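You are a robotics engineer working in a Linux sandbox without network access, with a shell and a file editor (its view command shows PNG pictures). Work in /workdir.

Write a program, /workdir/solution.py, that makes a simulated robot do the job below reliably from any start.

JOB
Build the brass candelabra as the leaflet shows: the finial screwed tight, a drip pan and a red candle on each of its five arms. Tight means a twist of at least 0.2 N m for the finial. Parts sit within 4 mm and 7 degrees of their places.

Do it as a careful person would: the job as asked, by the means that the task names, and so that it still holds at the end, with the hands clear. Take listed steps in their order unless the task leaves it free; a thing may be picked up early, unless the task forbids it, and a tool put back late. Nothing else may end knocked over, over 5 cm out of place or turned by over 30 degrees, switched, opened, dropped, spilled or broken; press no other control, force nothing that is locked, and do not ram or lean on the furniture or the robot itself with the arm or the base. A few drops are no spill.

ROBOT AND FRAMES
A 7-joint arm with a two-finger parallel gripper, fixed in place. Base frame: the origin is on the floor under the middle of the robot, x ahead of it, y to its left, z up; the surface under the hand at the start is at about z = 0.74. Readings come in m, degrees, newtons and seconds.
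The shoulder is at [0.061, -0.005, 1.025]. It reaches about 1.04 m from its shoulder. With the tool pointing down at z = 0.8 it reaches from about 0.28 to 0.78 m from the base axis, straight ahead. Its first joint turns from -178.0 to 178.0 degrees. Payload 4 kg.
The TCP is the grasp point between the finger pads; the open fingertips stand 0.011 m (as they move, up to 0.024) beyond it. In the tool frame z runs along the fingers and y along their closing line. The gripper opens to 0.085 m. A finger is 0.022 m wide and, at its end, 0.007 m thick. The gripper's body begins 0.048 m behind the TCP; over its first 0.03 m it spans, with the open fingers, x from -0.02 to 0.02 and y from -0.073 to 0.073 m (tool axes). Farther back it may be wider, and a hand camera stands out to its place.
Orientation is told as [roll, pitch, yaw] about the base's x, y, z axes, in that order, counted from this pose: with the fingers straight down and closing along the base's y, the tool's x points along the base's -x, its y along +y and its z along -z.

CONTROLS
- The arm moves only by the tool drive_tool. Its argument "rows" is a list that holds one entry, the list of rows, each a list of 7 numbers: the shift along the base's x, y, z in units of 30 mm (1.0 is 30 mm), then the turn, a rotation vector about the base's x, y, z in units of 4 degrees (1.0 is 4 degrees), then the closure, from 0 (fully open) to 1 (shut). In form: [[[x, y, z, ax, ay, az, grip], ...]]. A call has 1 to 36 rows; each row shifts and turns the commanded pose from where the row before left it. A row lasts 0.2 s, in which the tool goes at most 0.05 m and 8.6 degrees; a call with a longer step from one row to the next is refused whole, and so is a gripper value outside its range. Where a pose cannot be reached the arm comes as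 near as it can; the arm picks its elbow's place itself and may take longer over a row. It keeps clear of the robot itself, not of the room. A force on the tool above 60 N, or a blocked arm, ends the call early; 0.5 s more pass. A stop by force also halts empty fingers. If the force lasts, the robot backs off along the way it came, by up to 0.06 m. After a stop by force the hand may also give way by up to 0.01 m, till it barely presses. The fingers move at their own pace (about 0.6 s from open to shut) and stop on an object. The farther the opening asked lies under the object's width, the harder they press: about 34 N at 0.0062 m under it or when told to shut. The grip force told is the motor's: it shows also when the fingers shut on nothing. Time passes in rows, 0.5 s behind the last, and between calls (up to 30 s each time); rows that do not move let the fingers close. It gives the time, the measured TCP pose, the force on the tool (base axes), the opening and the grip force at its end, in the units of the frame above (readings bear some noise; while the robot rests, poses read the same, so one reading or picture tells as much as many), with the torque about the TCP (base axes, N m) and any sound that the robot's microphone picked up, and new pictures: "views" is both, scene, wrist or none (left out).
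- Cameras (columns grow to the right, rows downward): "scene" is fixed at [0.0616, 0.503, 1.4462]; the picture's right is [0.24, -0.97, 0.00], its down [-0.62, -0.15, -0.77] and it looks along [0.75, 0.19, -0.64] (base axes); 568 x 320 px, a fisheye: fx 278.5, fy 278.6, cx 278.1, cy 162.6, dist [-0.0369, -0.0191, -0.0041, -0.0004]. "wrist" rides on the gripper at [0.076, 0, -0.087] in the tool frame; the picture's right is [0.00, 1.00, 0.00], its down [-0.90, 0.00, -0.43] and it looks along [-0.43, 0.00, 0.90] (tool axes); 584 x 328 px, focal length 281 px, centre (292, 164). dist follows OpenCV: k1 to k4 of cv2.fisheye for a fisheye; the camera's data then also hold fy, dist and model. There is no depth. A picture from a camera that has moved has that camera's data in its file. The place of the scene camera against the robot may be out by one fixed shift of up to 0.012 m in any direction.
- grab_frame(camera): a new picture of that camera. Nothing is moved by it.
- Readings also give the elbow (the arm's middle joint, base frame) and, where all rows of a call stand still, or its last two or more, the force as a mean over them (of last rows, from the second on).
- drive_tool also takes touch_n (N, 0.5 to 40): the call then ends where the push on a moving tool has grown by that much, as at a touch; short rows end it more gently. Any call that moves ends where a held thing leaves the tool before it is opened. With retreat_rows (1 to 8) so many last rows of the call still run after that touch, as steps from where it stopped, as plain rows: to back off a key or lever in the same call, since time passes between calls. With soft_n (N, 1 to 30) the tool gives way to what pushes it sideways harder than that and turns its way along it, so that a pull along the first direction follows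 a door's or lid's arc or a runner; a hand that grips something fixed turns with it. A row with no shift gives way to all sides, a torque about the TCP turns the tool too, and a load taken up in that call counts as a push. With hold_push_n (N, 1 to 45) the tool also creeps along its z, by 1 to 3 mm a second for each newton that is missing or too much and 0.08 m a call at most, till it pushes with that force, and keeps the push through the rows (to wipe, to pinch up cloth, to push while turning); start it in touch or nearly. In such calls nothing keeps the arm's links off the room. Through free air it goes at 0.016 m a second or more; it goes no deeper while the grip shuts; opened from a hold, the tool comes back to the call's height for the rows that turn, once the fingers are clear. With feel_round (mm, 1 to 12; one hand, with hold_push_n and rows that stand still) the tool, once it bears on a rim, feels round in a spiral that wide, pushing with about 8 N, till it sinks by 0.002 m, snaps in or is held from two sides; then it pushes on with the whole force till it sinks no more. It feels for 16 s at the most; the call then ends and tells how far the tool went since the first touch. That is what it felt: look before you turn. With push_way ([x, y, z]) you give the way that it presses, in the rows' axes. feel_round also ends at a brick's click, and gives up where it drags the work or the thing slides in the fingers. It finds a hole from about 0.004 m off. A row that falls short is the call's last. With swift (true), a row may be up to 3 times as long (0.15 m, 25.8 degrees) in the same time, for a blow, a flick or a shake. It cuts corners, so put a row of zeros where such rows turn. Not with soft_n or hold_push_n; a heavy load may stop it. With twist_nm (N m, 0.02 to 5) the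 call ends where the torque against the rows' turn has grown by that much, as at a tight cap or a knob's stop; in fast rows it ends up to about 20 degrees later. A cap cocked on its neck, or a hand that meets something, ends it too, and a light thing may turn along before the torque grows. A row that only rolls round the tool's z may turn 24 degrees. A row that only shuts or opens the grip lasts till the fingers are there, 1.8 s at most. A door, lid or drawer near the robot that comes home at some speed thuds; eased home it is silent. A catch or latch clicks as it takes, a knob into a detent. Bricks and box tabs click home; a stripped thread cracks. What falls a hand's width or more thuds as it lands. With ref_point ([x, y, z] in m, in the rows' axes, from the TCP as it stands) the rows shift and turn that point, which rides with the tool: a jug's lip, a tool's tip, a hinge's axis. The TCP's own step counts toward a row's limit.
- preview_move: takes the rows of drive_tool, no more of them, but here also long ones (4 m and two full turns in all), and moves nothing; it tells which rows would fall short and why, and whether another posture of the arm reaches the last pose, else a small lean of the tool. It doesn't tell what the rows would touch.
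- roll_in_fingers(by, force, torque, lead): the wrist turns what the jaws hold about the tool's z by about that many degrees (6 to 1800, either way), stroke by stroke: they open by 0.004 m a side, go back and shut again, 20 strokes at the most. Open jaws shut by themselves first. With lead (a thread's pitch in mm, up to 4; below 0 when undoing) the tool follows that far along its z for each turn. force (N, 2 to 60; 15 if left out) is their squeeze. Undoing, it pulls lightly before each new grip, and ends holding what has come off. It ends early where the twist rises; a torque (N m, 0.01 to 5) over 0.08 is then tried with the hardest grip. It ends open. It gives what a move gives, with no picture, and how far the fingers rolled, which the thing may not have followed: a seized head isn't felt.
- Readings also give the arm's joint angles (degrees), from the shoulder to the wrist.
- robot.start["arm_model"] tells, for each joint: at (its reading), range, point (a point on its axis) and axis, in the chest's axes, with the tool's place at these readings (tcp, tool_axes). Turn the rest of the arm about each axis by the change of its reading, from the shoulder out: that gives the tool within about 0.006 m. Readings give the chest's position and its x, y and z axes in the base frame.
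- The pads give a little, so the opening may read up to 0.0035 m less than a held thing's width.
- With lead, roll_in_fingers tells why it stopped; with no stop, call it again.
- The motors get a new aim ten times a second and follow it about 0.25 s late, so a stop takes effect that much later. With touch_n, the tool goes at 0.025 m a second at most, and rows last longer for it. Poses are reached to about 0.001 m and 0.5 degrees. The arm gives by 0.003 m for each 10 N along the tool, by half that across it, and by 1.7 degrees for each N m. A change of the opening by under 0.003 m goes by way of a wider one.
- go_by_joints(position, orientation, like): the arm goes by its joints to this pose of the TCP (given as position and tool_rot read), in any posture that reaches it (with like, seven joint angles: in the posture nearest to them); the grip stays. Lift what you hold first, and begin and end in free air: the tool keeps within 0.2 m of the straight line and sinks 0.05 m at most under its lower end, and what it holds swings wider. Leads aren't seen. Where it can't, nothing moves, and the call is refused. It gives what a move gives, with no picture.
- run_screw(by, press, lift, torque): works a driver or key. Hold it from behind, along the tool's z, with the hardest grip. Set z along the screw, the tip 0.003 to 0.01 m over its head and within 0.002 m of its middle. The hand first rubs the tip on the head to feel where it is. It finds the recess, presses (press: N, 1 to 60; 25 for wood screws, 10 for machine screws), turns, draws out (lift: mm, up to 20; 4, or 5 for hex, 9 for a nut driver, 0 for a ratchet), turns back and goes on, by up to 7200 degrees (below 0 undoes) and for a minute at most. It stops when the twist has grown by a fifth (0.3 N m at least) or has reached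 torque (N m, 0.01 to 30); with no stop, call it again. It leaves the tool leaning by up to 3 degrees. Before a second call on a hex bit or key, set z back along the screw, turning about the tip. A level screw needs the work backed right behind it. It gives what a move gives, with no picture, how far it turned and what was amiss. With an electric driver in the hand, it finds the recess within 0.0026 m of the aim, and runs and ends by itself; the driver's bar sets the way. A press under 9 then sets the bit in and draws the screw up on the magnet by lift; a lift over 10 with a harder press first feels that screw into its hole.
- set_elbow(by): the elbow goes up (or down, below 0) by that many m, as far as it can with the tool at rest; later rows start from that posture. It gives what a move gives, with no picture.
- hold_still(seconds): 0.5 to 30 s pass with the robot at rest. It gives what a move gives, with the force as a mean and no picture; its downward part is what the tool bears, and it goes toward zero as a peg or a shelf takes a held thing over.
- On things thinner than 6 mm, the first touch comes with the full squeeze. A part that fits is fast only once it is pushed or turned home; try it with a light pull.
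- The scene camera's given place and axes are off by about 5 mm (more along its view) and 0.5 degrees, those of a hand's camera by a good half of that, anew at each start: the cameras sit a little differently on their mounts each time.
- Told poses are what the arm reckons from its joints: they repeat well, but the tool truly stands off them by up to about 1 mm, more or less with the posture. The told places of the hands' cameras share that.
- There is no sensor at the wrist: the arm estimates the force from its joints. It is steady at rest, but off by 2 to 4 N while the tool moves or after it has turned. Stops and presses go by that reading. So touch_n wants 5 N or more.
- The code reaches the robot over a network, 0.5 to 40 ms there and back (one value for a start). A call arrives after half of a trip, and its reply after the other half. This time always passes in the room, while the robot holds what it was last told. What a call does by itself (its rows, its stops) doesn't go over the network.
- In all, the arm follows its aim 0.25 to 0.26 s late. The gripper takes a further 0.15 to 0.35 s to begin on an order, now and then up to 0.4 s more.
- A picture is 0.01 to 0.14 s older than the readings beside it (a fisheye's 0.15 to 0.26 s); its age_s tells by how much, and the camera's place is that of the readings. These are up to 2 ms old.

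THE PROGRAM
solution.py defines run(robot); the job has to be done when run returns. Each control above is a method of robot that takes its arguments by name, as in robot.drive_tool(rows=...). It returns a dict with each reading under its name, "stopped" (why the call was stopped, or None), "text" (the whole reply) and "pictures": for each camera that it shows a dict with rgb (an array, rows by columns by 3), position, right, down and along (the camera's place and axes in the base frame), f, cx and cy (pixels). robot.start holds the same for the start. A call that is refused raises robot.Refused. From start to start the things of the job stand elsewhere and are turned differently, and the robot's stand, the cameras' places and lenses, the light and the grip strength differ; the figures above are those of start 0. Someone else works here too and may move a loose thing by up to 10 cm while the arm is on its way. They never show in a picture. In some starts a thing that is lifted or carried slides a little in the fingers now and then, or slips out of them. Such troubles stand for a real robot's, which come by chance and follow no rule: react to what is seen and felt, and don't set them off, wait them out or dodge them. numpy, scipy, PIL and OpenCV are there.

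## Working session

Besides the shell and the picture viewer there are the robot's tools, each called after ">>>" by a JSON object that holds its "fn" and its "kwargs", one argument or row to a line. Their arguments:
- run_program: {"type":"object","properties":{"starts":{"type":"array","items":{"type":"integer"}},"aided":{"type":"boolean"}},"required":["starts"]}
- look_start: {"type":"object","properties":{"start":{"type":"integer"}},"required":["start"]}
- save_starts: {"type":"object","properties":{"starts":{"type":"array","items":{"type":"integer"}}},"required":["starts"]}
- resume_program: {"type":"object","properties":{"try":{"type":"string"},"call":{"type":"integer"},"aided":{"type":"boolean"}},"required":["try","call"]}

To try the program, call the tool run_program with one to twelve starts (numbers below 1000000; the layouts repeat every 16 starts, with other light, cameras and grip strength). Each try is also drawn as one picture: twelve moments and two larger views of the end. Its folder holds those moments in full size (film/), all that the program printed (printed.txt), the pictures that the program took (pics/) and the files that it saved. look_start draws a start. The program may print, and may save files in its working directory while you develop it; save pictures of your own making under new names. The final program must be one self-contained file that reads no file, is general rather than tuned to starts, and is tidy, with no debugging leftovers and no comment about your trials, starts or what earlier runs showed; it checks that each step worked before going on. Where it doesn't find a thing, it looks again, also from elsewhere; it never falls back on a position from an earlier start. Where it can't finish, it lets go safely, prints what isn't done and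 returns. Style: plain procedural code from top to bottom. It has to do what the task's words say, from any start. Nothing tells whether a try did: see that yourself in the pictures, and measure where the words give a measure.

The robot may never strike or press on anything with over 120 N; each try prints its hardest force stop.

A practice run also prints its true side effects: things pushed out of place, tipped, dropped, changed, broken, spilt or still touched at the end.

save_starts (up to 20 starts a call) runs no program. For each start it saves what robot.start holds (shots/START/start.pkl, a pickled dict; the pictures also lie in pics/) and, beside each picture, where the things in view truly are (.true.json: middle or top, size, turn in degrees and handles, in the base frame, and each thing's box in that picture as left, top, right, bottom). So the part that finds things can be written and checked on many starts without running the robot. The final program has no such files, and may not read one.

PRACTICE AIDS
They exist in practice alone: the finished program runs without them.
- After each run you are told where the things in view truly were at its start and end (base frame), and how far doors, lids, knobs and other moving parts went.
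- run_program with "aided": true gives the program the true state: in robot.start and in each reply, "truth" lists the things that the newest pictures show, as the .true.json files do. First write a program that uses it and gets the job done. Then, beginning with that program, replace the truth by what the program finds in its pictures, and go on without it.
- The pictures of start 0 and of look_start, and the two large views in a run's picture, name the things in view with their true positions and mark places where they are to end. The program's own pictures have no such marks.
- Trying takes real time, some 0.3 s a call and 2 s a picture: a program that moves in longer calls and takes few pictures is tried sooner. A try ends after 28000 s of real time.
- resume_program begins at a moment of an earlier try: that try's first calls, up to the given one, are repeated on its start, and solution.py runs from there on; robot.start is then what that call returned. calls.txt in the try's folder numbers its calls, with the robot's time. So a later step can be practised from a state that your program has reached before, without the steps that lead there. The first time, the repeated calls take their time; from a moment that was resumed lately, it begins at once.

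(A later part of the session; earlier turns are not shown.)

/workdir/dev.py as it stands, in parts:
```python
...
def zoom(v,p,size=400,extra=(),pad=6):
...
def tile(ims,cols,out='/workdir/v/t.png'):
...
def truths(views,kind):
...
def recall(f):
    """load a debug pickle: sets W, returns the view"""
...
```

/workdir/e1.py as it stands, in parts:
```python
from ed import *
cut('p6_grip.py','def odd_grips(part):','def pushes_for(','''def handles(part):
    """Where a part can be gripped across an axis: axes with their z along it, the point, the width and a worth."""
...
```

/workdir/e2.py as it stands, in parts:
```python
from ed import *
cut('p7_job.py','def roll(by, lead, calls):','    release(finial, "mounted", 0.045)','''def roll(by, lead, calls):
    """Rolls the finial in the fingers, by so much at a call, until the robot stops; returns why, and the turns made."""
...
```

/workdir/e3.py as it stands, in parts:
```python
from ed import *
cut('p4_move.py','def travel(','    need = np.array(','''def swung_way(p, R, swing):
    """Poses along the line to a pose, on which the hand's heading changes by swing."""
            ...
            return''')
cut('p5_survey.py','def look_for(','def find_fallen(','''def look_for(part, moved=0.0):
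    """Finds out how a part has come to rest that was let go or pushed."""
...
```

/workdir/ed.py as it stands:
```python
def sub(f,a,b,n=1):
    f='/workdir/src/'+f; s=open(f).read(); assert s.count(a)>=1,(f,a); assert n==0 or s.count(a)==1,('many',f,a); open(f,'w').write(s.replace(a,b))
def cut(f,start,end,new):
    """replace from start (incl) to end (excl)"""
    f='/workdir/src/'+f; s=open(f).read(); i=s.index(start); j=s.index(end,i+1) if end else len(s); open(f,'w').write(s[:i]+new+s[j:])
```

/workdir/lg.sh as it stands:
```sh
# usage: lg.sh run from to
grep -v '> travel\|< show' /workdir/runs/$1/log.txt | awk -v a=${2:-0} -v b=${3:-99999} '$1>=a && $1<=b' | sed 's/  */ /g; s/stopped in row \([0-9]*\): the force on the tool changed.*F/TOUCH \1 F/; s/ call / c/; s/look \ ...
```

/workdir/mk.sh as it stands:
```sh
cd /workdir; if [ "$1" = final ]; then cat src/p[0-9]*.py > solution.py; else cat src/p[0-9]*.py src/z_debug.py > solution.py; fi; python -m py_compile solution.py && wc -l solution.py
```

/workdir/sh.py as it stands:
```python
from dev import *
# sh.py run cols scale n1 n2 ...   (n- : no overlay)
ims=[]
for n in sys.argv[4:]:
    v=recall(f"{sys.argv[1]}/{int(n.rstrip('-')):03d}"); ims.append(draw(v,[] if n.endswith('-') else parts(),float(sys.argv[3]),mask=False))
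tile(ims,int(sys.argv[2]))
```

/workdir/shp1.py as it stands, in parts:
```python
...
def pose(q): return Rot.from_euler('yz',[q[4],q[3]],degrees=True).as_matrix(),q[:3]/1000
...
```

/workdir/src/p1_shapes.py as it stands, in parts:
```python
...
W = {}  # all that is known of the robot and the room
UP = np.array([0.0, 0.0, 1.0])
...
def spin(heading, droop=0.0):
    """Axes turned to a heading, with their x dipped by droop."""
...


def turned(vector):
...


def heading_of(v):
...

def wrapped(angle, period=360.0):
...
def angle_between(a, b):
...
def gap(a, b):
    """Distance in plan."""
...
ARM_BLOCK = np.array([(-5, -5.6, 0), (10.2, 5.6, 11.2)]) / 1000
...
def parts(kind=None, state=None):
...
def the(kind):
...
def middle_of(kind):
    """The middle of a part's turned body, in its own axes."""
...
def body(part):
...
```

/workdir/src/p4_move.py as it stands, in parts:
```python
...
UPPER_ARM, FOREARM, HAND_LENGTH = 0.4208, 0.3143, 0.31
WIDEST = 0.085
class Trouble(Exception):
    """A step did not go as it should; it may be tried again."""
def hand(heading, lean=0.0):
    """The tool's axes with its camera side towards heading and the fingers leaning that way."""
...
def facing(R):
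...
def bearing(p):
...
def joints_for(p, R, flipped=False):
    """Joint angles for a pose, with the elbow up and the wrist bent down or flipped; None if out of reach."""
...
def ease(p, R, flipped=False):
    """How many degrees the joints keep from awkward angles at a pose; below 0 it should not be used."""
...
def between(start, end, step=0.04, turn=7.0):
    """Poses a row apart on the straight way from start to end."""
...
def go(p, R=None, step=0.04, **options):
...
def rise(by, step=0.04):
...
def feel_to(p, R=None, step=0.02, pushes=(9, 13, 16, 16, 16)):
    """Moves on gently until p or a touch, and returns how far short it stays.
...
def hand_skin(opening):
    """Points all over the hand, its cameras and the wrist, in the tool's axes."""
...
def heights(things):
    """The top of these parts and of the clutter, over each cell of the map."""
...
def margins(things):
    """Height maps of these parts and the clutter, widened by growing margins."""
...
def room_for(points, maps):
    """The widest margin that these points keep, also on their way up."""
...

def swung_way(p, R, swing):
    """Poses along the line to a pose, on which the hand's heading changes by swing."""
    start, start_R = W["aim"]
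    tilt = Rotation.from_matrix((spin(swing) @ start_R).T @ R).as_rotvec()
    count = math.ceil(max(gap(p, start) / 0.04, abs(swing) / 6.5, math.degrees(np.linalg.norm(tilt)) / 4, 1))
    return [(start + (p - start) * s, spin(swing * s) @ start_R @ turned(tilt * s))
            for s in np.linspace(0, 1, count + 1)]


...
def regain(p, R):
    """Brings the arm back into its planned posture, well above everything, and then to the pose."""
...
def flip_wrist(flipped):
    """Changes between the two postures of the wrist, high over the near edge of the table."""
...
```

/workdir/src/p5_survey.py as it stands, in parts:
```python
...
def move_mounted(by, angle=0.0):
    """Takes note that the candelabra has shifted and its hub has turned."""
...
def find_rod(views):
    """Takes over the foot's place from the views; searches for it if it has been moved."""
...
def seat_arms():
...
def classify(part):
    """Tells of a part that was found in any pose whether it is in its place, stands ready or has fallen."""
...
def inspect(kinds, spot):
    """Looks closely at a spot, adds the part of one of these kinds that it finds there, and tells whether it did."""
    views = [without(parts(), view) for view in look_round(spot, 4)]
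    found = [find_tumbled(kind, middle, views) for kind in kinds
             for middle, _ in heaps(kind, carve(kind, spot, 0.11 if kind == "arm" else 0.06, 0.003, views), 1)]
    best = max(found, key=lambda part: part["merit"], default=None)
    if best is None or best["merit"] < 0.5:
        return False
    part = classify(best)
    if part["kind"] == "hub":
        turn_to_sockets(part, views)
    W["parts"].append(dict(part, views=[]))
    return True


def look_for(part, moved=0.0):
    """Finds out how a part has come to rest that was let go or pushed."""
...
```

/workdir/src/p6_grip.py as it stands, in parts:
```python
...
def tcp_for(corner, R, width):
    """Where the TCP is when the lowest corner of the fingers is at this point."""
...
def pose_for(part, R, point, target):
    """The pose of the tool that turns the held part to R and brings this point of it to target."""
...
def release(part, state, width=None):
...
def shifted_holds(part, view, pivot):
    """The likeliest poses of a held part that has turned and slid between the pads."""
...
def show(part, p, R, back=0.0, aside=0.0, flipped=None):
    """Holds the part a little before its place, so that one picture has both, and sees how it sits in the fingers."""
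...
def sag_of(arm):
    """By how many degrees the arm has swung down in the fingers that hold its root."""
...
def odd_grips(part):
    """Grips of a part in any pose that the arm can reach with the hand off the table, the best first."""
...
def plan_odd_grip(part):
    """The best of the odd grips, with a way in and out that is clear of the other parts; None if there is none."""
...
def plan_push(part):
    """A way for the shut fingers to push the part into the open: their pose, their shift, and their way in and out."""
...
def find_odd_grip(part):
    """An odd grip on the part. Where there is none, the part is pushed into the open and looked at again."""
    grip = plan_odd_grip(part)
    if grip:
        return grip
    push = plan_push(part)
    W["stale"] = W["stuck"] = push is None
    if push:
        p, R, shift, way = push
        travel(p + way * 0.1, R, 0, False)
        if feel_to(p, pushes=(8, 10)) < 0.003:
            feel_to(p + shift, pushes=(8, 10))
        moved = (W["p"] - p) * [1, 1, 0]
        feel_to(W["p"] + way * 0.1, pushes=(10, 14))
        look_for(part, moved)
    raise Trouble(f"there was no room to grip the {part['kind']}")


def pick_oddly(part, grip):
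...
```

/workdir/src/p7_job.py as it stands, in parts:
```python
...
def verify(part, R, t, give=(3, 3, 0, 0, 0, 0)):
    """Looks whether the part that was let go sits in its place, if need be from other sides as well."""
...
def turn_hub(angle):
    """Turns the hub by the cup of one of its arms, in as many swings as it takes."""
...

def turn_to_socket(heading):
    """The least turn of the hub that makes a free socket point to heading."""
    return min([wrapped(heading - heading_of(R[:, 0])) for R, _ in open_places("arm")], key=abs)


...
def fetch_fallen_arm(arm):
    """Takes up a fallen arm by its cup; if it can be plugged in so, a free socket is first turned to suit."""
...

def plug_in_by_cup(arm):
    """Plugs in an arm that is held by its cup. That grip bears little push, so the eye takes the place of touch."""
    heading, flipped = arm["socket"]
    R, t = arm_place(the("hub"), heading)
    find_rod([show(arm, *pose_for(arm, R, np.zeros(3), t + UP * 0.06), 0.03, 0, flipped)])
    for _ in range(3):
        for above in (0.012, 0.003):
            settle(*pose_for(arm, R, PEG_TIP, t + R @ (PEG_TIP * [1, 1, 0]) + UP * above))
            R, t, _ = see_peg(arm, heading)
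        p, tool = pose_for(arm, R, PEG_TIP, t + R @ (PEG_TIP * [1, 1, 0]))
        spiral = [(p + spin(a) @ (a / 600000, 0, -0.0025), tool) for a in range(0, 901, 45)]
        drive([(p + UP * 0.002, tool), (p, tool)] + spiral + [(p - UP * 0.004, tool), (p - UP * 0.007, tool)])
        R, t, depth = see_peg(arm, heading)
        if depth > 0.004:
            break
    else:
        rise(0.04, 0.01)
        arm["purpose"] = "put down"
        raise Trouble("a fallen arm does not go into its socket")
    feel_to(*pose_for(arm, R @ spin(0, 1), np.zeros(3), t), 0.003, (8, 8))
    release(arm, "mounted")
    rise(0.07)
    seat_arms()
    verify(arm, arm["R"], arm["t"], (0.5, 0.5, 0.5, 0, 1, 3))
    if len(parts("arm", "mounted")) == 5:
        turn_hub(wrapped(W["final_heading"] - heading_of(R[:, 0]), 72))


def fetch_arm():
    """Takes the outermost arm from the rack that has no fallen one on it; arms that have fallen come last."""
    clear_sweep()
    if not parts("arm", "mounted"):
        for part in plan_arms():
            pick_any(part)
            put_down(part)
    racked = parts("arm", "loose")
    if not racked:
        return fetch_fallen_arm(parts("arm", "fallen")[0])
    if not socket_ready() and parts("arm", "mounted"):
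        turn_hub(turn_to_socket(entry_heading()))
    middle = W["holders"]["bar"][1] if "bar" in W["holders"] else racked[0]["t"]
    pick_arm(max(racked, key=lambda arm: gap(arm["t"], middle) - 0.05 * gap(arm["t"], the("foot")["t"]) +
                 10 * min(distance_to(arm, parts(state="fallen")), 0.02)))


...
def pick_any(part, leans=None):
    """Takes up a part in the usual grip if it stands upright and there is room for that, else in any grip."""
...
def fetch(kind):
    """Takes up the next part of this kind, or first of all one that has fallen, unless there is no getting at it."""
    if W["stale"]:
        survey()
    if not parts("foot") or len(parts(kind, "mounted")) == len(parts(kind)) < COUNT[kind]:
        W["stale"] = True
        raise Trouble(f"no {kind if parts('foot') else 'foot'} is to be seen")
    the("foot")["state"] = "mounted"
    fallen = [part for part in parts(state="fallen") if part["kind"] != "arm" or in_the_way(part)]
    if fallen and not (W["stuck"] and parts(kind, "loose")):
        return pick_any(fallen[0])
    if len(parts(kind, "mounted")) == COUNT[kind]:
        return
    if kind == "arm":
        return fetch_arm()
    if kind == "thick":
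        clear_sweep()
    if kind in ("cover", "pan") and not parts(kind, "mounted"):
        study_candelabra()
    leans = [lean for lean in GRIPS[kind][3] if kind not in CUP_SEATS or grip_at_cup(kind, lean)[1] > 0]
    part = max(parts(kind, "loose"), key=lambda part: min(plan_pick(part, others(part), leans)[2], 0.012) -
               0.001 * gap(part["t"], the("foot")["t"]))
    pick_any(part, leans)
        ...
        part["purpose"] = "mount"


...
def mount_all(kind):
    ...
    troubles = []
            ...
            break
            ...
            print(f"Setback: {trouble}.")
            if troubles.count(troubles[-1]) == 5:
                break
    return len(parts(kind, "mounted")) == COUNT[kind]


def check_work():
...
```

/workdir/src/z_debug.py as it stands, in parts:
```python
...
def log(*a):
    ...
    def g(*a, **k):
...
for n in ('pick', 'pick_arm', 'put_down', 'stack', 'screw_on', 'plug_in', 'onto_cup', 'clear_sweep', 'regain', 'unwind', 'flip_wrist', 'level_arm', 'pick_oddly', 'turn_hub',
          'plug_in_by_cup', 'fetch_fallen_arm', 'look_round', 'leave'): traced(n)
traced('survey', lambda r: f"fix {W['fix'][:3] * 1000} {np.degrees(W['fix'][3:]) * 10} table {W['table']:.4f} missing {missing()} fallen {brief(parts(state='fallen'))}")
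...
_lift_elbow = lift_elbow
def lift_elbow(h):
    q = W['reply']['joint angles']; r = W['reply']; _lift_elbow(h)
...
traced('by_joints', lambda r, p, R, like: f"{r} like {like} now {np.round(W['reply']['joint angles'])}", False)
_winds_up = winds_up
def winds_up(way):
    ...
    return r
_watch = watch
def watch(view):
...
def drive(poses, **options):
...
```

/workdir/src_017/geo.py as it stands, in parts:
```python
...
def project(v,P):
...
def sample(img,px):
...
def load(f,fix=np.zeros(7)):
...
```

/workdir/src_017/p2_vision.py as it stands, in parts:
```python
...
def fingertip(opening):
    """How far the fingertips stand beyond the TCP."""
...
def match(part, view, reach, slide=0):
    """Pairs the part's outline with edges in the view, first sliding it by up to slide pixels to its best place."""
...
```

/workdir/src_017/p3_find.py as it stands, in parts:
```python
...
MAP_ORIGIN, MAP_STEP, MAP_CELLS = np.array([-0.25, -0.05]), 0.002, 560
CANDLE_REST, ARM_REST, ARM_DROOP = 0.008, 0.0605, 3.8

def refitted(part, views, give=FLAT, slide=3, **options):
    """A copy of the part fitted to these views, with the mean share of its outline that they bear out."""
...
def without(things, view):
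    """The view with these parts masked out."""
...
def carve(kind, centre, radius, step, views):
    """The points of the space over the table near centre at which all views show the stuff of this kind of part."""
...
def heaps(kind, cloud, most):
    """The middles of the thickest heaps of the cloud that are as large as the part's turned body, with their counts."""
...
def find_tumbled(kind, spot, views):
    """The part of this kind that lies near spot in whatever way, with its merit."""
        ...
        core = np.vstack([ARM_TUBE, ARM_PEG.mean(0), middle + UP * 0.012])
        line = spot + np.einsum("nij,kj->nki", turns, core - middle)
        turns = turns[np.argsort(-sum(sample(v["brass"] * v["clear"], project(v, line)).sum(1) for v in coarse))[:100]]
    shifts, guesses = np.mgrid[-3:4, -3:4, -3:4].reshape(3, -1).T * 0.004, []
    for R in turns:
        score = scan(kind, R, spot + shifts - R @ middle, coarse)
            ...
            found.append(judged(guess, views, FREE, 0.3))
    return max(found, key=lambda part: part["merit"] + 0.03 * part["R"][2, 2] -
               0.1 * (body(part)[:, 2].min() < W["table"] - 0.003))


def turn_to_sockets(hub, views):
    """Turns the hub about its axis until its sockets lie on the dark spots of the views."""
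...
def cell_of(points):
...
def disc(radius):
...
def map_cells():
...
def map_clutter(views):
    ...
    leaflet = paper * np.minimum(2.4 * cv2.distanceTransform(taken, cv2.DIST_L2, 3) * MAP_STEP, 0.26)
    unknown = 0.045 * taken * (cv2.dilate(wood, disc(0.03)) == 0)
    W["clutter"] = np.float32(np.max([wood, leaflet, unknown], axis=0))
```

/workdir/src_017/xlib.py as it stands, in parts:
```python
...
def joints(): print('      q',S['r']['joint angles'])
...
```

```bash
cd /workdir && cat > t25.py <<'E'
from dev import *
import re
# t25.py part nparts : replay all arm inspections of some runs
k,n=int(sys.argv[1]),int(sys.argv[2]); cases=[]
for f in sorted(glob.glob('runs/0[12][0789]_start*/log.txt')):
    if f[5:8] not in ('017','020'): continue
    L=open(f).read().split('\n'); seen=[]
    for i,l in enumerate(L):
        m=re.search(r'> inspect \[arm\] \[(.*)\]',l)
        if not m: continue
        spot=np.array(m.group(1).split(),float)/1000; pics=[]
        for l2 in L[i+1:]:
            if '< inspect' in l2: break
            pics+=re.findall(r'look (\d+)_',l2)
        if len(pics)==4 and not any(gap(spot,s)<0.006 for s in seen): cases.append((f.split('/')[1],pics,spot))
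        seen.append(spot)
for run,pics,spot in cases[k::n]:
    raw=[recall(f'{run}/{p}') for p in pics]; views=[without(parts(),v) for v in raw]; t0=time.time()
    out=[]
    for m,c in heaps('arm',carve('arm',spot,0.11,0.003,views),2):
        p=find_tumbled('arm',m,views); c0=p['t']+p['R']@(.0575,0,-.006)
        e=min([np.linalg.norm(c0-t['centre']) for t in truths(raw,'arm')] or [9])
        out.append(f"n{c} m{p['merit']:.2f} e{e*1000:.0f} low{(body(p)[:,2].min()-W['table'])*1000:.0f}")
        if p['merit']>0.7: break
    print(run,pics[0],(spot*1000).round(),' | '.join(out),flush=True)
E
python - <<'E'
from ed import *
cut('p3_find.py','''        line = spot + np.einsum("nij,kj->nki", turns, core - middle)''','''    shifts, guesses = np.mgrid[-3:4''','''        line = spot + np.einsum("nij,kj->nki", turns, core - middle)
        score = sum(sample(v["brass"] * v["clear"] + 0.3 * (1 - v["clear"]), project(v, line)).sum(1) for v in coarse)
        turns = turns[np.argsort(-score * (line[..., 2].min(1) > W["table"] - 0.008))[:100]]
''')
sub('p3_find.py','''    return max(found, key=lambda part: part["merit"] + 0.03 * part["R"][2, 2] -
               0.1 * (body(part)[:, 2].min() < W["table"] - 0.003))''','''    for part in found:
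        part["merit"] -= 20 * max(W["table"] - 0.002 - body(part)[:, 2].min(), 0)
    return max(found, key=lambda part: part["merit"] + 0.03 * part["R"][2, 2])''')
E
(python t25.py 0 2 > /tmp/a.txt &  python t25.py 1 2 > /tmp/b.txt; wait); sort /tmp/a.txt /tmp/b.txt
```

```text
017_start18 040 [166. 755. 764.] n1323 m0.82 e1 low7
017_start18 046 [ 47. 617. 761.] n1047 m0.80 e1 low-0
017_start22 043 [151. 793. 781.] n1281 m0.81 e1 low8
017_start24 034 [153. 746. 769.] n1305 m0.79 e2 low7
017_start28 034 [193. 728. 765.] n1370 m0.71 e1 low8
017_start28 040 [ 41. 580. 780.] n1011 m0.75 e2 low-0
017_start28 046 [ 43. 560. 760.] n927 m0.74 e1 low-0
020_start0 031 [ 85. 831. 791.] n1406 m0.83 e1 low7
020_start0 056 [246. 807. 761.] n1257 m0.79 e2 low-0
020_start0 062 [  8. 612. 782.] n988 m0.84 e1 low-1
020_start1 040 [ 62. 896. 759.] n1133 m0.76 e0 low-2
020_start1 066 [215. 613. 762.] n1067 m0.80 e1 low-1
020_start10 030 [278. 613. 764.] n743 m0.75 e168 low-0
020_start10 036 [ 18. 620. 760.] n1060 m0.76 e193 low-0
020_start10 061 [283. 722. 760.] n1191 m0.82 e1 low-0
020_start10 065 [ 12. 618. 762.] n1046 m0.76 e272 low-0
020_start12 028 [316. 660. 758.] n1082 m0.79 e1 low-1
020_start12 034 [ 79. 600. 757.] n1079 m0.81 e1 low-0
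020_start12 053 [199. 751. 779.] n1367 m0.80 e1 low7
020_start12 057 [ 64. 597. 761.] n1049 m0.79 e1 low-1
020_start13 038 [212. 720. 764.] n1142 m0.76 e26 low7
020_start13 044 [ -4. 579. 761.] n955 m0.70 e167 low-1 | n224 m0.04 e157 low-17
020_start13 066 [215. 674. 763.] n1195 m0.72 e2 low7
020_start13 070 [ -4. 586. 762.] n928 m0.72 e166 low-1
020_start13 076 [459. 175. 762.] n1070 m0.77 e1 low-1
020_start14 031 [127. 677. 761.] n1071 m0.78 e1 low8
020_start14 047 [ 29. 771. 763.] n1180 m0.78 e1 low-0
020_start14 063 [ 59. 477. 758.] n943 m0.80 e1 low-0
020_start14 077 [458. 135. 760.] n939 m0.81 e1 low-1
020_start2 028 [262. 674. 760.] n1105 m0.72 e122 low0
020_start2 037 [ 61. 525. 782.] n1060 m0.74 e1 low-0
020_start2 056 [ 96. 842. 764.] n1235 m0.72 e1 low-0
020_start2 060 [ 75. 518. 760.] n1011 m0.74 e1 low-0
020_start2 073 [  6. 605. 758.] n1007 m0.76 e1 low-0
020_start2 112 [ -7. 603. 760.] n967 m0.74 e1 low-0
020_start3 028 [280. 657. 759.] n1003 m0.80 e186 low0
020_start3 032 [360. 727. 762.] n993 m0.75 e185 low-0
020_start3 036 [358. 598. 767.] n1041 m0.80 e186 low0
020_start3 040 [311. 550. 887.] n722 m0.73 e186 low0
020_start3 065 [300. 698. 759.] n1154 m0.79 e1 low0
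020_start3 083 [ 39. 600. 755.] n1043 m0.83 e1 low-0
020_start3 134 [274. 614. 758.] n1047 m0.73 e90 low-1
020_start3 182 [282. 578. 805.] n1119 m0.67 e90 low-0 | n125 m-0.01 e92 low-3
020_start4 052 [284. 731. 764.] n1179 m0.80 e96 low-1
020_start4 071 [291. 654. 761.] n1197 m0.78 e98 low-1
020_start4 075 [398. 665. 762.] n734 m0.77 e1 low-1
020_start4 079 [239. 574. 752.] n1168 m0.78 e1 low-1
020_start4 085 [158. 481. 761.] n1014 m0.82 e1 low-0
020_start4 111 [275. 740. 763.] n1329 m0.85 e244 low-1
020_start4 126 [ 14. 604. 761.] n986 m0.83 e1 low-0
020_start5 028 [317. 680. 765.] n1281 m0.67 e182 low0 | n81 m0.40 e196 low15
020_start5 034 [112. 560. 761.] n1049 m0.76 e224 low-0
020_start5 056 [185. 739. 765.] n1291 m0.70 e1 low13 | n1348 m0.70 e0 low8
020_start5 060 [156. 781. 797.] n1264 m0.76 e1 low14
020_start5 064 [155. 543. 760.] n956 m0.75 e194 low-0
020_start5 070 [ 39. 560. 760.] n903 m0.75 e1 low-0
020_start7 034 [212. 751. 787.] n1211 m0.76 e2 low12
020_start7 053 [322. 687. 761.] n1094 m0.87 e1 low-0
020_start7 059 [  7. 657. 761.] n974 m0.80 e1 low-1
020_start8 038 [247. 729. 759.] n614 m0.42 e27 low26 | n669 m0.74 e1 low8
020_start8 042 [161. 692. 799.] n554 m0.19 e33 low-10 | n368 m0.39 e5 low-5
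```

```bash
cd /workdir && for f in runs/020_start*/log.txt; do grep -B1 -A1 "WINDS UP" $f | grep "travel" | cut -c1-90 | sed "s|^|${f:9:7} |"; done | sed 's/  */ /g' | head -40; echo; grep -c "> regain" runs/020_start*/log.txt runs/017_start*/log.txt | tr '\n' ' ' | sed 's/runs.//g; s/.log.txt//g'; python -c "
import pickle; d=pickle.load(open('shots/0/start.pkl','rb')); print(d['arm_model']['range'])"
```

```text
start1/ 986.8 > travel [120.4 586.9 850.5] h16/l60 0.085 False
start1/ 1145.3 > travel [120.2 586.6 850.6] h16/l60 0.085 False
start1/ 1298.0 > travel [120.5 586.9 850.6] h16/l60 0.085 False
start12 602.5 > travel [-21.1 547.8 850.7] h30/l60 0.085 False
start14 753.8 > travel [-40.1 477. 846.2] h0/l60 0.085 False
start2/ 755.0 > travel [ 6.6 481.2 867.8] h28/l48 0.085 False
start2/ 812.9 > travel [165.2 650.5 849.8] h13/l60 0.085 False
start3/ 335.6 > travel [279.7 547.3 910.7] h33/l48 0.085 False
start3/ 794.3 > travel [261.8 715.2 849.7] h8/l60 0.085 False
start3/ 1106.5 > travel [309.5 508.9 923.2] h101/l60 0.085 False
start3/ 1234.2 > travel [240.1 636.6 925. ] h38/l60 0.085 False
start3/ 1484.5 > travel [240. 636.9 924.4] h38/l60 0.085 False
start3/ 1666.0 > travel [309.4 508.8 923.2] h101/l60 0.085 False
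start3/ 1692.3 > travel [240.3 636.8 924.3] h38/l60 0.085 False
start3/ 1796.8 > travel [220. 529.3 912.3] h39/l48 0.085 False
start3/ 1942.9 > travel [309.6 508.8 923.2] h101/l60 0.085 False
start3/ 1969.2 > travel [240.3 636.4 924.9] h38/l60 0.085 False
start3/ 2170.5 > travel [240.4 636.6 924.5] h38/l60 0.085 False
start3/ 2364.8 > travel [309.5 508.7 923.2] h101/l60 0.085 False
start3/ 2391.0 > travel [240.4 636.8 923.8] h38/l60 0.085 False
start3/ 2628.9 > travel [309.3 508.8 922.8] h101/l60 0.085 False
start3/ 2654.9 > travel [240.3 636.5 924.6] h38/l60 0.085 False
start4/ 708.4 > travel [247.2 656.8 923.7] h3/l60 0.085 False
start4/ 760.8 > travel [142. 551.7 838.9] h13/l60 0.085 False
start4/ 1143.5 > travel [178.6 716.4 850.2] h14/l60 0.085 False
start5/ 739.1 > travel [ 61.3 508.5 847.4] h20/l60 0.085 False
start8/ 381.8 > travel [ 69.3 655. 887.8] h22/l60 0.085 False
start8/ 582.8 > travel [ 97.2 616.4 890.6] h52/l60 0.085 False

020_start0:4 020_start1:6 020_start10:4 020_start12:6 020_start13:6 020_start14:3 020_start2:9 020_start3:26 020_start4:7 020_start5:9 020_start7:3 020_start8:10 017_start16:3 017_start17:0 017_start18:2 017_start19:1 017_start20:0 017_start22:0 017_start24:3 017_start26:1 017_start28:10 017_start29:0 017_start30:2 017_start31:4 [[-175.0, 175.0], [-126.0, 126.0], [-175.0, 175.0], [2.0, 145.0], [-175.0, 175.0], [-117.0, 117.0], [-175.0, 175.0]]
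```

```bash
cd /workdir && grep -n "^ARM_BLOCK" src/p1_shapes.py; grep -n "plan_odd_grip" -B3 runs/020_start1/log.txt | head -8 | cut -c1-150; python sh.py 020_start1 3 0.8 60 63 64 74 75 76
```

```text
81:ARM_BLOCK = np.array([(-5, -5.6, 0), (10.2, 5.6, 11.2)]) / 1000
290- 721.8    < find_tumbled arm merit 0.80 err [-0.1 -0.4 -0.5] tilt 75.7/75 yaw 8.5/8.0
291- 721.8   < inspect True arm fallen [115.2 583.8 748.3] err [-0.1 -0.4 -0.5] tilt 75.7/75 yaw 8.5/8.0
292- 721.8  < survey fix [-2.  -2.2 -4. ] [-1.1 -1.8  0.6] table 0.7403 missing [] fallen [arm,arm]
293: 721.8  < plan_odd_grip None
--
356- 883.7    < find_tumbled arm merit 0.81 err [-0.1 -0.4 -0.6] tilt 75.7/75 yaw 8.4/8.0
357- 883.7   < inspect True arm fallen [115.2 583.9 748.4] err [-0.1 -0.4 -0.6] tilt 75.7/75 yaw 8.4/8.0
358- 883.7  < survey fix [-2.  -2.2 -4. ] [-1.1 -1.8  0.6] table 0.7403 missing [] fallen [arm,arm]
```

View /workdir/v/t.png

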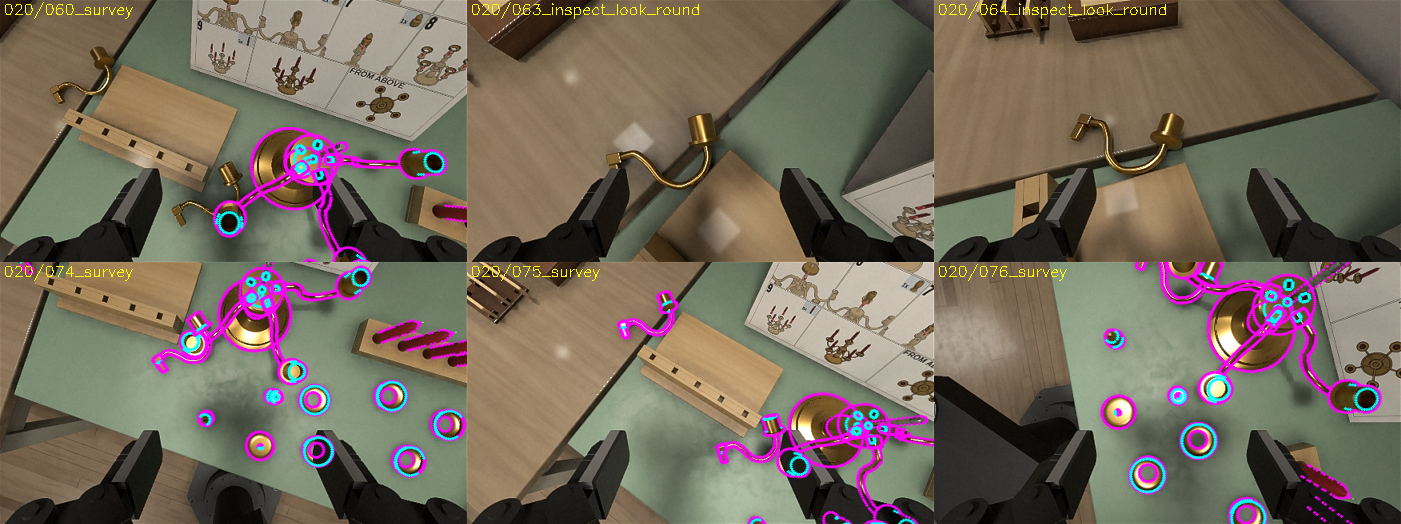

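```bash
cd /workdir && cp -r src src_020 && python - <<'E'
from ed import *
# travel: joint way as the fallback, room for a hanging arm, blocked spot noted
cut('p4_move.py','def swung_way(p, R, swing):','def lift_elbow','''def way_to(p, R):
    """Poses on the line to a pose; where the wrist would wind up on it, poses with evenly turning joints."""
    start, start_R = W["aim"]
    swing = wrapped(facing(R) - bearing(p)) - wrapped(facing(start_R) - bearing(start))
    swing += wrapped(bearing(p) - bearing(start))
    tilt = Rotation.from_matrix((spin(swing) @ start_R).T @ R).as_rotvec()
    count = math.ceil(max(gap(p, start) / 0.04, abs(swing) / 6.5, math.degrees(np.linalg.norm(tilt)) / 4, 1))
    way = [(start + (p - start) * s, spin(swing * s) @ start_R @ turned(tilt * s))
           for s in np.linspace(0, 1, count + 1)]
    angles = [joints_for(*pose, W["flipped"]) for pose in way]
    if any(q is None for q in angles) or abs(np.diff(angles, axis=0)).max() < 250:
        return way
    return [pose_at(q) for q in np.linspace(angles[0], angles[-1], count + 10)]


def load():
    """Points of the hand and of what it holds, in the tool's axes; an arm in an odd grip may swing down."""
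    clouds = [hand_skin(WIDEST)[::3]]
    for part in parts(state="held"):
        clouds.append((body(part) - W["p"]) @ W["R"])
        if part["kind"] == "arm" and part["purpose"] != "mount":
            clouds.append(np.outer(np.linalg.norm(clouds[-1], axis=1), -0.85 * W["R"][2]))
    return np.vstack(clouds)


def travel(p, R, opening=None, flipped=None):
    """Goes up, over all that stands in the way, and down to a pose."""
    if opening is not None:
        W["closure"] = float(np.clip(1 - opening / WIDEST, 0, 1))
    if flipped is not None and flipped != W["flipped"]:
        flip_wrist(flipped)
    top = cv2.dilate(heights([q for q in parts() if q["state"] != "held"]), disc(0.036))
    top, cloud, way = np.maximum(top, W["table"] + 0.1), load(), way_to(p, R)
    need = np.array([(top[cell_of(cloud @ B.T + q)] - cloud @ B[2]).max() + 0.018 for q, B in way])
    need = np.maximum(need, [q[2] for q, _ in way])
    level = np.minimum(np.maximum.accumulate(need), np.maximum.accumulate(need[::-1])[::-1])
    way = [W["aim"]] + [(np.r_[q[:2], z], B) for (q, B), z in zip(way, level)]
    poses = [pose for a, b in zip(way, way[1:]) for pose in between(a, b, 0.045, 8.2)]
    arrived, like = drive(poses), joints_for(*way[-1], W["flipped"])
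    if arrived and like is not None:
        lift_elbow(W["shoulder"][2] + UPPER_ARM * math.cos(math.radians(like[1])))
    if not arrived or like is not None and abs(like - W["reply"]["joint angles"]).max() > 70:
        regain(*way[-1])
    if not go(p, R) and np.linalg.norm(W["p"] - p) > 0.006:
        W["clutter"] = np.maximum(W["clutter"], np.float32(0.06) * (gap(map_cells(), p) < 0.04))
        raise Trouble("the way down was blocked")


''')
sub('p5_survey.py','''             for middle, _ in heaps(kind, carve(kind, spot, 0.11 if kind == "arm" else 0.06, 0.003, views), 1)]
    best = max(found, key=lambda part: part["merit"], default=None)
    if best is None or best["merit"] < 0.5:
        return False
    part = classify(best)
    if part["kind"] == "hub":
        turn_to_sockets(part, views)
''','''             for middle, _ in heaps(kind, carve(kind, spot, 0.11 if kind == "arm" else 0.06, 0.003, views), 2)]
    best = max(found, key=lambda part: part["merit"], default=None)
    if best is None or best["merit"] < 0.5:
        return False
    part = classify(best)
    if part["kind"] == "hub":
        turn_to_sockets(part, views)
    clear_ground(part)
''')
sub('p3_find.py','unknown = 0.045 * taken','unknown = UNKNOWN * taken')
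sub('p3_find.py','CANDLE_REST, ARM_REST, ARM_DROOP =','UNKNOWN = np.float32(0.045)  # the height that is taken for whatever does not look like the table\nCANDLE_REST, ARM_REST, ARM_DROOP =')
open('src/p3_find.py','a').write('''

def clear_ground(part):
    """Where a part lies lower than the clutter that was supposed there, that is only another flat surface."""
    points, unknown = body(part), W["clutter"] == UNKNOWN
    if unknown[cell_of(points)].mean() > 0.3 and points[:, 2].max() < W["table"] + UNKNOWN:
        W["clutter"][unknown & (gap(map_cells(), points.mean(0)) < 0.11)] = 0
''')
sub('p7_job.py','''    find_rod([show(arm, *pose_for(arm, R, np.zeros(3), t + UP * 0.06), 0.03, 0, flipped)])
''','''    view = show(arm, *pose_for(arm, R, np.zeros(3), t + UP * 0.06), 0.03, 0, flipped)
    if match(the("foot"), view, 1.5)["sight"] > 0.6:
        find_rod([view])
''')
sub('p7_job.py','''    feel_to(*pose_for(arm, R @ spin(0, 1), np.zeros(3), t), 0.003, (8, 8))
    release(arm, "mounted")
    rise(0.07)
    seat_arms()
    verify(arm, arm["R"], arm["t"], (0.5, 0.5, 0.5, 0, 1, 3))
''','''    feel_to(*pose_for(arm, R, np.zeros(3), t), 0.003, (8, 8))
    release(arm, "mounted")
    rise(0.07)
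    seat_arms()
    verify(arm, arm["R"], arm["t"], (0.5, 0.5, 3, 0, 3, 3))
    press_home(arm)
''')
sub('p7_job.py','def plug_in_by_cup(arm):','''def press_home(arm):
    """Presses the root of an arm down into its socket with the shut fingertips."""
    root, maps, cloud = arm["t"] + arm["R"] @ (0.002, 0, ARM_BLOCK[1, 2]), margins(parts()), hand_skin(0)
    poses = [(tcp_for(root, R, 0), R) for R in [hand(h, lean) for h in range(0, 360, 15) for lean in (15, 30, 45)]]
    p, R = max(poses, key=lambda pose: min(ease(*pose), ease(pose[0] + UP * 0.1, pose[1]), 15) +
               100 * min(room_for(cloud @ pose[1].T + pose[0] + UP * 0.006, maps) / 0.008, 1))
    travel(p + UP * 0.025, R, 0, False)
    feel_to(p - UP * 0.003, pushes=(9, 13))
    rise(0.09)


def plug_in_by_cup(arm):''')
sub('p7_job.py','''        return fetch_fallen_arm(parts("arm", "fallen")[0])''','''        return fetch_fallen_arm(first_of(parts("arm", "fallen")))''')
sub('p7_job.py','''        return pick_any(fallen[0])''','''        return pick_any(first_of(fallen))''')
sub('p7_job.py','def fetch_arm():','''def first_of(fallen):
    """Of several fallen parts, one that can be gripped as it lies."""
    return next((part for part in fallen[:-1] if plan_odd_grip(part)), fallen[-1])


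def fetch_arm():''')
sub('p7_job.py','''            if troubles.count(troubles[-1]) == 5:
                break
''','''            if troubles.count(troubles[-1]) == 5:
                break
            for part in parts(state="held") if troubles.count(troubles[-1]) > 1 else ():
                part["purpose"], W["stale"] = "put down", True
''')
s=open('src/z_debug.py').read()
i=s.index('_winds_up = winds_up'); j=s.index('_watch = watch')
s=s[:i]+'''_pose_at = pose_at
def pose_at(q):
    if D['stack'][-1:] == ['travel'] and D.get('jw') != D['calls']: D['jw'] = D['calls']; log('JOINT WAY')
    return _pose_at(q)
'''+s[j:]
s=s.replace("'plug_in_by_cup', 'fetch_fallen_arm'","'plug_in_by_cup', 'press_home', 'fetch_fallen_arm'")
open('src/z_debug.py','w').write(s)
E
python lint.py; cat > /tmp/a.py <<'E'
import sys; sys.path.insert(0,'/workdir')
from dev import *
v=recall('020_start1/075')
for p in parts(state='fallen'):
    clear_ground(p); t0=time.time(); g=plan_odd_grip(p)
    print(p['t'], time.time()-t0, g and (g['p']*1000,facing(g['R']),angle_between(g['R'][:,2],-UP),g['width'],g['worth'],g['flipped'],g['way']))
    if not g: print(len(odd_grips(p)), plan_push(p))
E
python /tmp/a.py
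```

```text
unused ['run']
['aim', 'bare', 'calibrated', 'closure', 'clutter', 'dropped', 'final_heading', 'fix', 'flipped', 'holders', 'lens', 'mount', 'opening', 'p', 'parts', 'reply', 'robot', 'shoulder', 'sight', 'skins', 'stale', 'stuck', 'table', 'tight', 'tone']
long [] 2194
[-0.04  0.86  0.75] 1.6922607421875 (array([ 62.22, 896.53, 778.59]), 102.19202507834669, 44.42689958659837, 0.0266, np.float64(3.143821436120395), False, array([0., 0., 1.]))
[0.12 0.58 0.75] 2.9476616382598877 None
115 None
```

```bash
cd /workdir && python - <<'E'
from ed import *
sub('p6_grip.py','''    push = plan_push(part)
    W["stale"] = W["stuck"] = push is None
    if push:
''','''    push = plan_push(part)
    if push:
''')
sub('p6_grip.py','''        look_for(part, moved)
    raise Trouble''','''        look_for(part, moved)
    elif not uncover(part):
        W["stale"] = W["stuck"] = True
    raise Trouble''')
sub('p6_grip.py','''Where there is none, the part is pushed into the open and looked at again."""''','''Where there is none, the part is pushed into the open, or the hub is turned."""''')
sub('p7_job.py','def turn_to_socket(heading):','''def uncover(part):
    """Turns the hub so that the gap between its arms is over a fallen part; tells whether there was any use in it."""
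    way, arms = part["t"] + part["R"] @ middle_of(part["kind"]) - the("foot")["t"], parts("arm", "mounted")
    if not 0 < len(arms) < 5 or gap(way, (0, 0)) > 0.2:
        return False
    angle = max(range(-180, 180, 20), key=lambda angle: -abs(angle) / 5 + min(
        abs(wrapped(heading_of(arm["R"][:, 0]) + angle - heading_of(way))) for arm in arms))
    if angle:
        turn_hub(angle)
    return angle != 0


def turn_to_socket(heading):''')
E
cat > /tmp/a.py <<'E'
import sys; sys.path.insert(0,'/workdir')
import dev
from dev import *
v=recall('020_start1/075')
def th(a): print('turn',a); move_mounted(0,a)
dev.turn_hub=th
p=parts(state='fallen')[1]; print(uncover(p), uncover(p)); g=plan_odd_grip(p)
print(g and (g['p']*1000,facing(g['R']),angle_between(g['R'][:,2],-UP),g['width'],g['worth'],g['flipped'],g['way']))
E
python /tmp/a.py; sh lg.sh 020_start2 150 9999 190 | grep "see_peg\|!!\|STAGED\|plug_in_by\|find_cup\|plan_socket\|turn_hub" | cut -c1-150
```

```text
turn 80
True False
(array([165.59, 565.82, 767.46]), -45.62959801445868, 3.139345445776695, 0.0095, np.float64(1.0399999999999996), False, array([0., 0., 1.]))
 185.0 STAGED DROP [133.3 628.1 927.1]
 188.8 !! travel the arm slipped out of the fingers w 0.0 shut 0.0119
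 414.1 !! plug_in an arm does not go into its socket w 0.0119 shut 0.0119
 647.2 STAGED DROP [ 35.9 729.5 891. ]
 651.1 !! travel the arm slipped out of the fingers w 0.0 shut 0.0119
1014.6 < plan_socket [18,False]
1014.6 > turn_hub -26.85
1035.6 < find_cup 0.70 cup [324. 428.1 878.8] err [ 0.4 -0.5 1.7] tilt 3.1/5 yaw -99.2/-99.0
1076.2 > plug_in_by_cup arm
1115.3 < see_peg depth -13.1 share 0.51 err [-0.9 -1.3 1.1] tilt 1.2/1 yaw 21.9/22.0
1117.4 < see_peg depth -3.2 share 0.52 err [-0.8 -1.2 1.2] tilt 2.1/2 yaw 23.8/24.0
1123.8 < see_peg depth 7.8 share 0.48 err [ 0.5 -0.7 -0.3] tilt 3.6/5 yaw 23.0/24.0
1131.4 < plan_socket [96,False]
1131.4 > turn_hub 1.134
1169.0 > plug_in_by_cup arm
1189.0 < see_peg depth -11.7 share 0.49 err [-79.6 45.6 35.8] tilt 3.9/6 yaw 95.2/23.0
1194.4 < see_peg depth -2.6 share 0.49 err [-78.9 45.1 25.7] tilt 3.0/6 yaw 96.3/23.0
1200.7 < see_peg depth 6.1 share 0.50 err [-77.9 45.7 16.5] tilt 2.4/7 yaw 94.4/23.0
1224.3 < plan_socket [30,False]
1224.3 > turn_hub -132.9
1231.4 < find_cup 0.51 cup [275.3 445.4 876.7] err [-0.1 -0.4 -2.4] tilt 3.9/1 yaw -122.8/-122.0
1245.5 !! find_cup a cup is not to be seen w 0.0446 shut 0.0263
1348.8 < plan_socket [30,False]
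1348.8 > turn_hub -92.12
1365.3 < find_cup 0.55 cup [421.6 647.7 882.4] err [-23.9 87.8 -1.6] tilt 1.9/3 yaw 50.6/-21.0
1382.1 < find_cup 0.59 cup [250.5 468.6 879.6] err [-0.3 0.6 -0.9] tilt 2.4/2 yaw -136.8/-137.0
1423.0 > plug_in_by_cup arm
1442.1 < see_peg depth -13.2 share 0.51 err [-0.7 -0.8 1.3] tilt 2.6/2 yaw 33.2/33.0
1447.5 < see_peg depth -2.8 share 0.53 err [-1. -1.4 1.4] tilt 2.0/2 yaw 33.7/34.0
1453.8 < see_peg depth 6.8 share 0.58 err [-0.5 -1. 1.5] tilt 1.2/1 yaw 34.8/35.0
1461.9 > turn_hub -1.801
```

```bash
cd /workdir && sh lg.sh 020_start2 318 420 170 | grep -v "pic0\|elbow" | head -50
```

```text
 319.1 < by_joints True like [ 92. 8.9 0. 107.6 -128. -39.4 101.5] now [ 87. 9. -6. 108. -127. -40. 100.]
 325.1 < confirm 0.89 err [-0.3 0.2 -0.6] tilt 3.8/4 yaw 44.6/45.0
 328.0 < feel_to miss [-0.1 -0.3 0.2] F [-0.4, -0.8, 0.6]
 329.5 < close_on w 0.0119 miss [ 0.2 -0.3 0. ] F [0.4, -0.9, 0.2]
 332.3 > plug_in arm
 337.4 < study_hold 0.76 err [ 1.8 2.6 -6.1] tilt 8.6/1 yaw 45.6/46.0 hold [-24.1 -0.3 34. ] w 0.0119 sag -8
 337.4 < find_rod [342.7 551.9 739.6] 0.59 err [-0.3 -0.1 -0.4] tilt 0.0/0 yaw -0.0/-40.0
 337.4 < find_hub 0.86 off rod [ 0.2 0.3 91. ] err [ 0. -0.7 -0.4] tilt 0.7/0 yaw -98.8/-171.0
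 347.6 < settle miss [ 0.2 -0.1 0. ] F [0.4, -1.1, -2.3]
 351.6 < feel_to miss [-0.2 -0.6 -0.9] F [-1.1, 0.0, -0.2]
 357.2 < settle miss [ 0.3 0.1 -0.5] F [-0.7, 0.3, -0.7]
 358.4 < feel_to miss [-0.7 -0.2 -0.6] F [-0.8, 0.1, -0.7]
 358.4 < enter True miss [-0.7 -0.2 -6.6] F [-0.8, 0.1, -0.7]
 360.5 < feel_to miss [0.3 0.8 4. ] F [-0.1, 0.3, 3.1]
 367.1 < study_hold 0.80 err [ 2.1 2.2 -6.7] tilt 7.5/0 yaw 45.1/45.0 hold [-24. -0.3 34. ] w 0.0119 sag -8
 367.1 < find_rod [342.8 552.1 739.6] 0.59 err [-0.2 0.1 -0.4] tilt 0.0/0 yaw -0.0/-40.0
 367.1 < find_hub 0.84 off rod [-0.1 0.2 91. ] err [-0.2 -0.6 -0.4] tilt 1.1/0 yaw -98.8/-171.0
 373.2 < settle miss [ 0.2 -0. 0.3] F [0.7, -0.5, -2.7]
 377.4 < feel_to miss [-0.5 -0.4 0.1] F [0.1, 0.6, -0.4]
 380.8 < settle miss [-0.1 0.1 -0. ] F [0.7, 0.9, 0.0]
 381.9 < feel_to miss [ 0.2 -0.4 -0.2] F [0.3, -0.8, -1.3]
 381.9 < enter True miss [ 0.2 -0.4 -6.2] F [0.3, -0.8, -1.3]
 384.0 < feel_to miss [-0.7 0.4 4.3] F [-0.3, 0.3, 4.6]
 390.6 < study_hold 0.84 err [ 2.1 2.5 -6.3] tilt 6.8/1 yaw 45.3/45.0 hold [-24. -0.3 34. ] w 0.0119 sag -8
 390.6 < find_rod [342.5 552.2 739.6] 0.62 err [-0.5 0.2 -0.4] tilt 0.0/0 yaw -0.0/-40.0
 390.6 < find_hub 0.85 off rod [-0.1 -0. 91. ] err [-0.4 -0.7 -0.3] tilt 1.4/0 yaw -98.8/-171.0
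 400.1 < settle miss [-0.2 -0. 0.3] F [-0.6, 1.1, -2.2]
 404.1 < feel_to miss [-0.8 0.1 -0.3] F [-0.9, -0.7, 0.2]
 407.5 < settle miss [ 0.2 -0.2 -0.3] F [0.3, -0.9, -0.6]
 408.6 < feel_to miss [ 0.1 0.4 -0.9] F [0.0, -0.5, -1.4]
 408.6 < enter True miss [ 0.1 0.4 -6.9] F [0.0, -0.5, -1.4]
 410.7 < feel_to miss [-0.2 0.4 4.4] F [-0.3, 0.3, 5.2]
 414.1 !! plug_in an arm does not go into its socket w 0.0119 shut 0.0119
 414.1 > put_down arm
 414.1 < free_place [[ 90. 530. 739.6],h-0/l180,True]
 419.1 # 200 out of reach, approached as far as the arm can: row 15 (row 15: joint 7 at its end (1 is at the shoulder); short by 0.009 m and 6.0 degrees) F [-2.0, 0.9, -4
```

```bash
cd /workdir && grep "look.*plug_in_show" runs/020_start2/log.txt | head -3; cat > /tmp/a.py <<'E'
import sys; sys.path.insert(0,'/workdir')
from dev import *
f=sorted(glob.glob('runs/020_start2/*plug_in_show.pkl'))[0]
v=recall('/workdir/'+f); part=parts(state='held')[0]; print(part['hold'][1]*1000, sag_of(part))
axes=W['R']; pivot=part['t']+part['R']@part['pivot']
un=refitted(part,[v],(1,1,.1,1,1,1),3,pivot=pivot); G=[un]+shifted_holds(part,v,pivot)
for g in G: print(round(g['share'],2), match(g,v,1.5)['count'], (g['t']-W['p'])@axes*1000, round(sag_of(dict(hold=(axes.T@g['R'],))),1))
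print([t for t in v['d']['truth'] if 'arm' in t['name'] and t['centre'][2]>0.85], part['t']+part['R']@(.0575,0,-.006))
tile([zoom(v,part,450),zoom(v,un,450),zoom(v,max(G[1:],key=lambda g:g['share']),450)],3)
E
python /tmp/a.py
```

```text
 337.4    look 033_plug_in_show call 155 q [ 90  20   1 117 -94 -32  63]
 367.1    look 034_plug_in_show call 173 q [ 85  20  -6 116 -96 -34  66]
 390.6    look 035_plug_in_show call 186 q [ 80  20 -11 116 -96 -35  66]
[-15.57   0.    22.25] -0.35117315141163935
0.63 459 [-14.66  -0.29  23.29] 0.1
0.65 466 [-22.69  -0.32  32.21] -7.0
0.76 399 [-24.06  -0.33  33.99] -8.4
0.64 467 [-19.17  -0.28  26.36] -3.7
0.65 455 [-14.72  -0.18  21.62] 0.0
0.67 448 [-13.35  -0.09  21.81] 1.3
[{'name': 'candelabra arm', 'centre': [0.278, 0.573, 0.963], 'size': [0.127, 0.036, 0.077], 'yaw': 46.0, 'tilt': 1, 'foot_top_z': [0.924, 1.002]}] [0.28 0.57 0.96]
```

View /workdir/v/t.png

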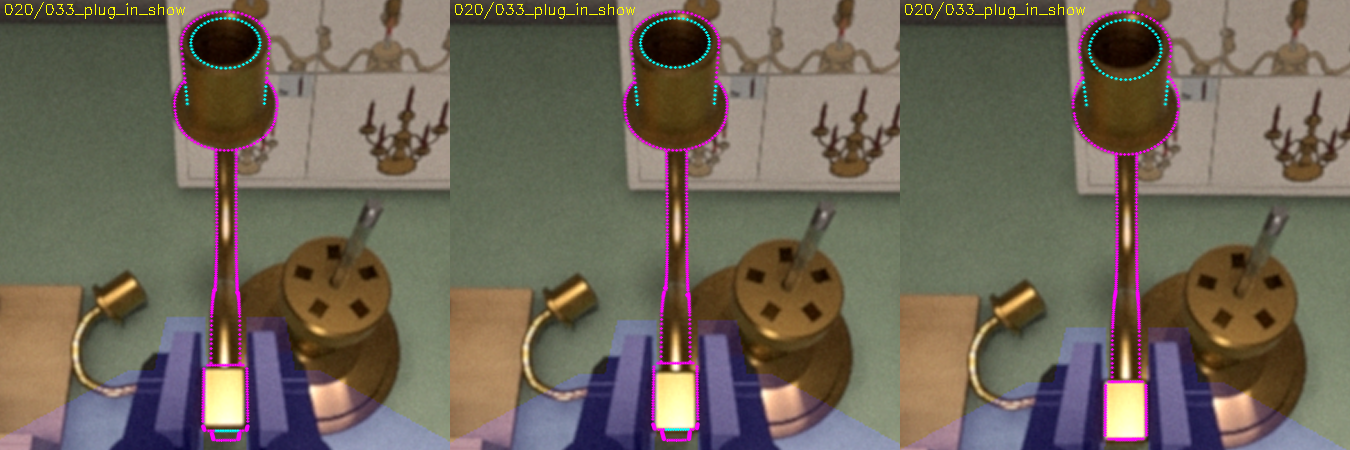

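```bash
cd /workdir && cat >> /tmp/a.py <<'E'
for g in G:
    x,y,z=((body(g)-W['p'])@W['R']).T; b=(abs(x)<0.011)&(z<fingertip(W['opening']))
    print(b.sum(), b.any() and np.ptp(y[b]))
E
python /tmp/a.py | tail -6; grep -h "study_hold" runs/017_start*/log.txt runs/015_start*/log.txt | grep "sag" | sed 's/.*study_hold//; s/  */ /g' | awk '{print}' | grep -v "sag -\?[0-2]$" | cut -c1-130 | head -30; sed -n '/^def skin/,/^def middle_of/p' src/p1_shapes.py | head -50
```

```text
16 0.011285184089488738
0 False
0 False
3 0.01119984770192837
17 0.01129143651858126
17 0.011317610511585627
 0.78 err [ 0.1 -1.4 -0.3] tilt 79.9/80 yaw 88.2/88.0 hold [-24.6 102.2 -0.8] w 0.0263 sag 33
 0.71 err [-0.2 -0.3 0.2] tilt 3.0/3 yaw 95.0/95.0 hold [-18.3 103.2 32.4] w 0.0269 sag -163
 0.71 err [-0.4 1. 1.3] tilt 27.5/27 yaw 45.9/46.0 hold [-14. -0.4 17.5] w 0.012 sag 28
 0.77 err [ 41. -158.2 137.1] tilt 43.5/4 yaw 45.8/43.0 hold [-15.4 -0.2 16.2] w 0.012 sag 44
 0.72 err [ 18.1 -182.9 106. ] tilt 84.2/4 yaw 42.2/43.0 hold [-26. 0.3 30.7] w 0.012 sag 84
 0.71 err [ 51. -147.6 152.6] tilt 22.2/4 yaw 45.6/43.0 hold [-15.3 -0.2 18.4] w 0.012 sag 22
 0.40 err [-4. -3.4 4.9] tilt 47.7/47 yaw 130.4/137.0 hold [-59.6 41.4 -57.1] w 0.026 sag 16
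 0.64 err [-0.7 0.6 -0.3] tilt 79.0/79 yaw -74.0/-74.0 hold [-16.3 103.6 38.6] w 0.0269 sag -176
 0.63 err [ 0.2 -0.9 1.8] tilt 2.3/3 yaw 101.0/101.0 hold [-11.1 103.3 35.6] w 0.0269 sag -176
 0.85 err [-0.7 -0.9 1.1] tilt 3.0/2 yaw 43.4/43.0 hold [-16.3 0.3 22.2] w 0.012 sag 5
 0.77 err [-0.6 -0.5 1.2] tilt 4.2/3 yaw 43.0/43.0 hold [-14.9 0.3 22.1] w 0.012 sag 4
 0.86 err [-1.1 -0.6 0.7] tilt 5.7/5 yaw 47.5/48.0 hold [-14.9 0.2 20.2] w 0.012 sag 5
def skin(kind):
    """Points all over a part, in its own axes."""
    if kind not in W["skins"]:
        shape, found = SHAPES[kind], []
        p = shape["profile"]
        for r, z in np.vstack([p] + [along_line(a, b, 0.005) for a, b in zip(p, p[1:]) if gap(a, b) > 0.007]):
            a = np.linspace(0, 2 * math.pi, max(4, int(r * 1200)), endpoint=False)
            found.append(np.stack([r * np.cos(a), r * np.sin(a), z + 0 * a], 1) + shape["centre"])
        if kind == "arm":
            tube = np.vstack([along_line(a, b, 0.005) for a, b in zip(ARM_TUBE, ARM_TUBE[1:])])
            found += [block(*ARM_BLOCK), block(*ARM_PEG)]
            found += [tube + TUBE_RADIUS * d for d in np.vstack([np.eye(3), -np.eye(3)])]
        W["skins"][kind] = np.vstack(found)
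    return W["skins"][kind]


def middle_of(kind):
```

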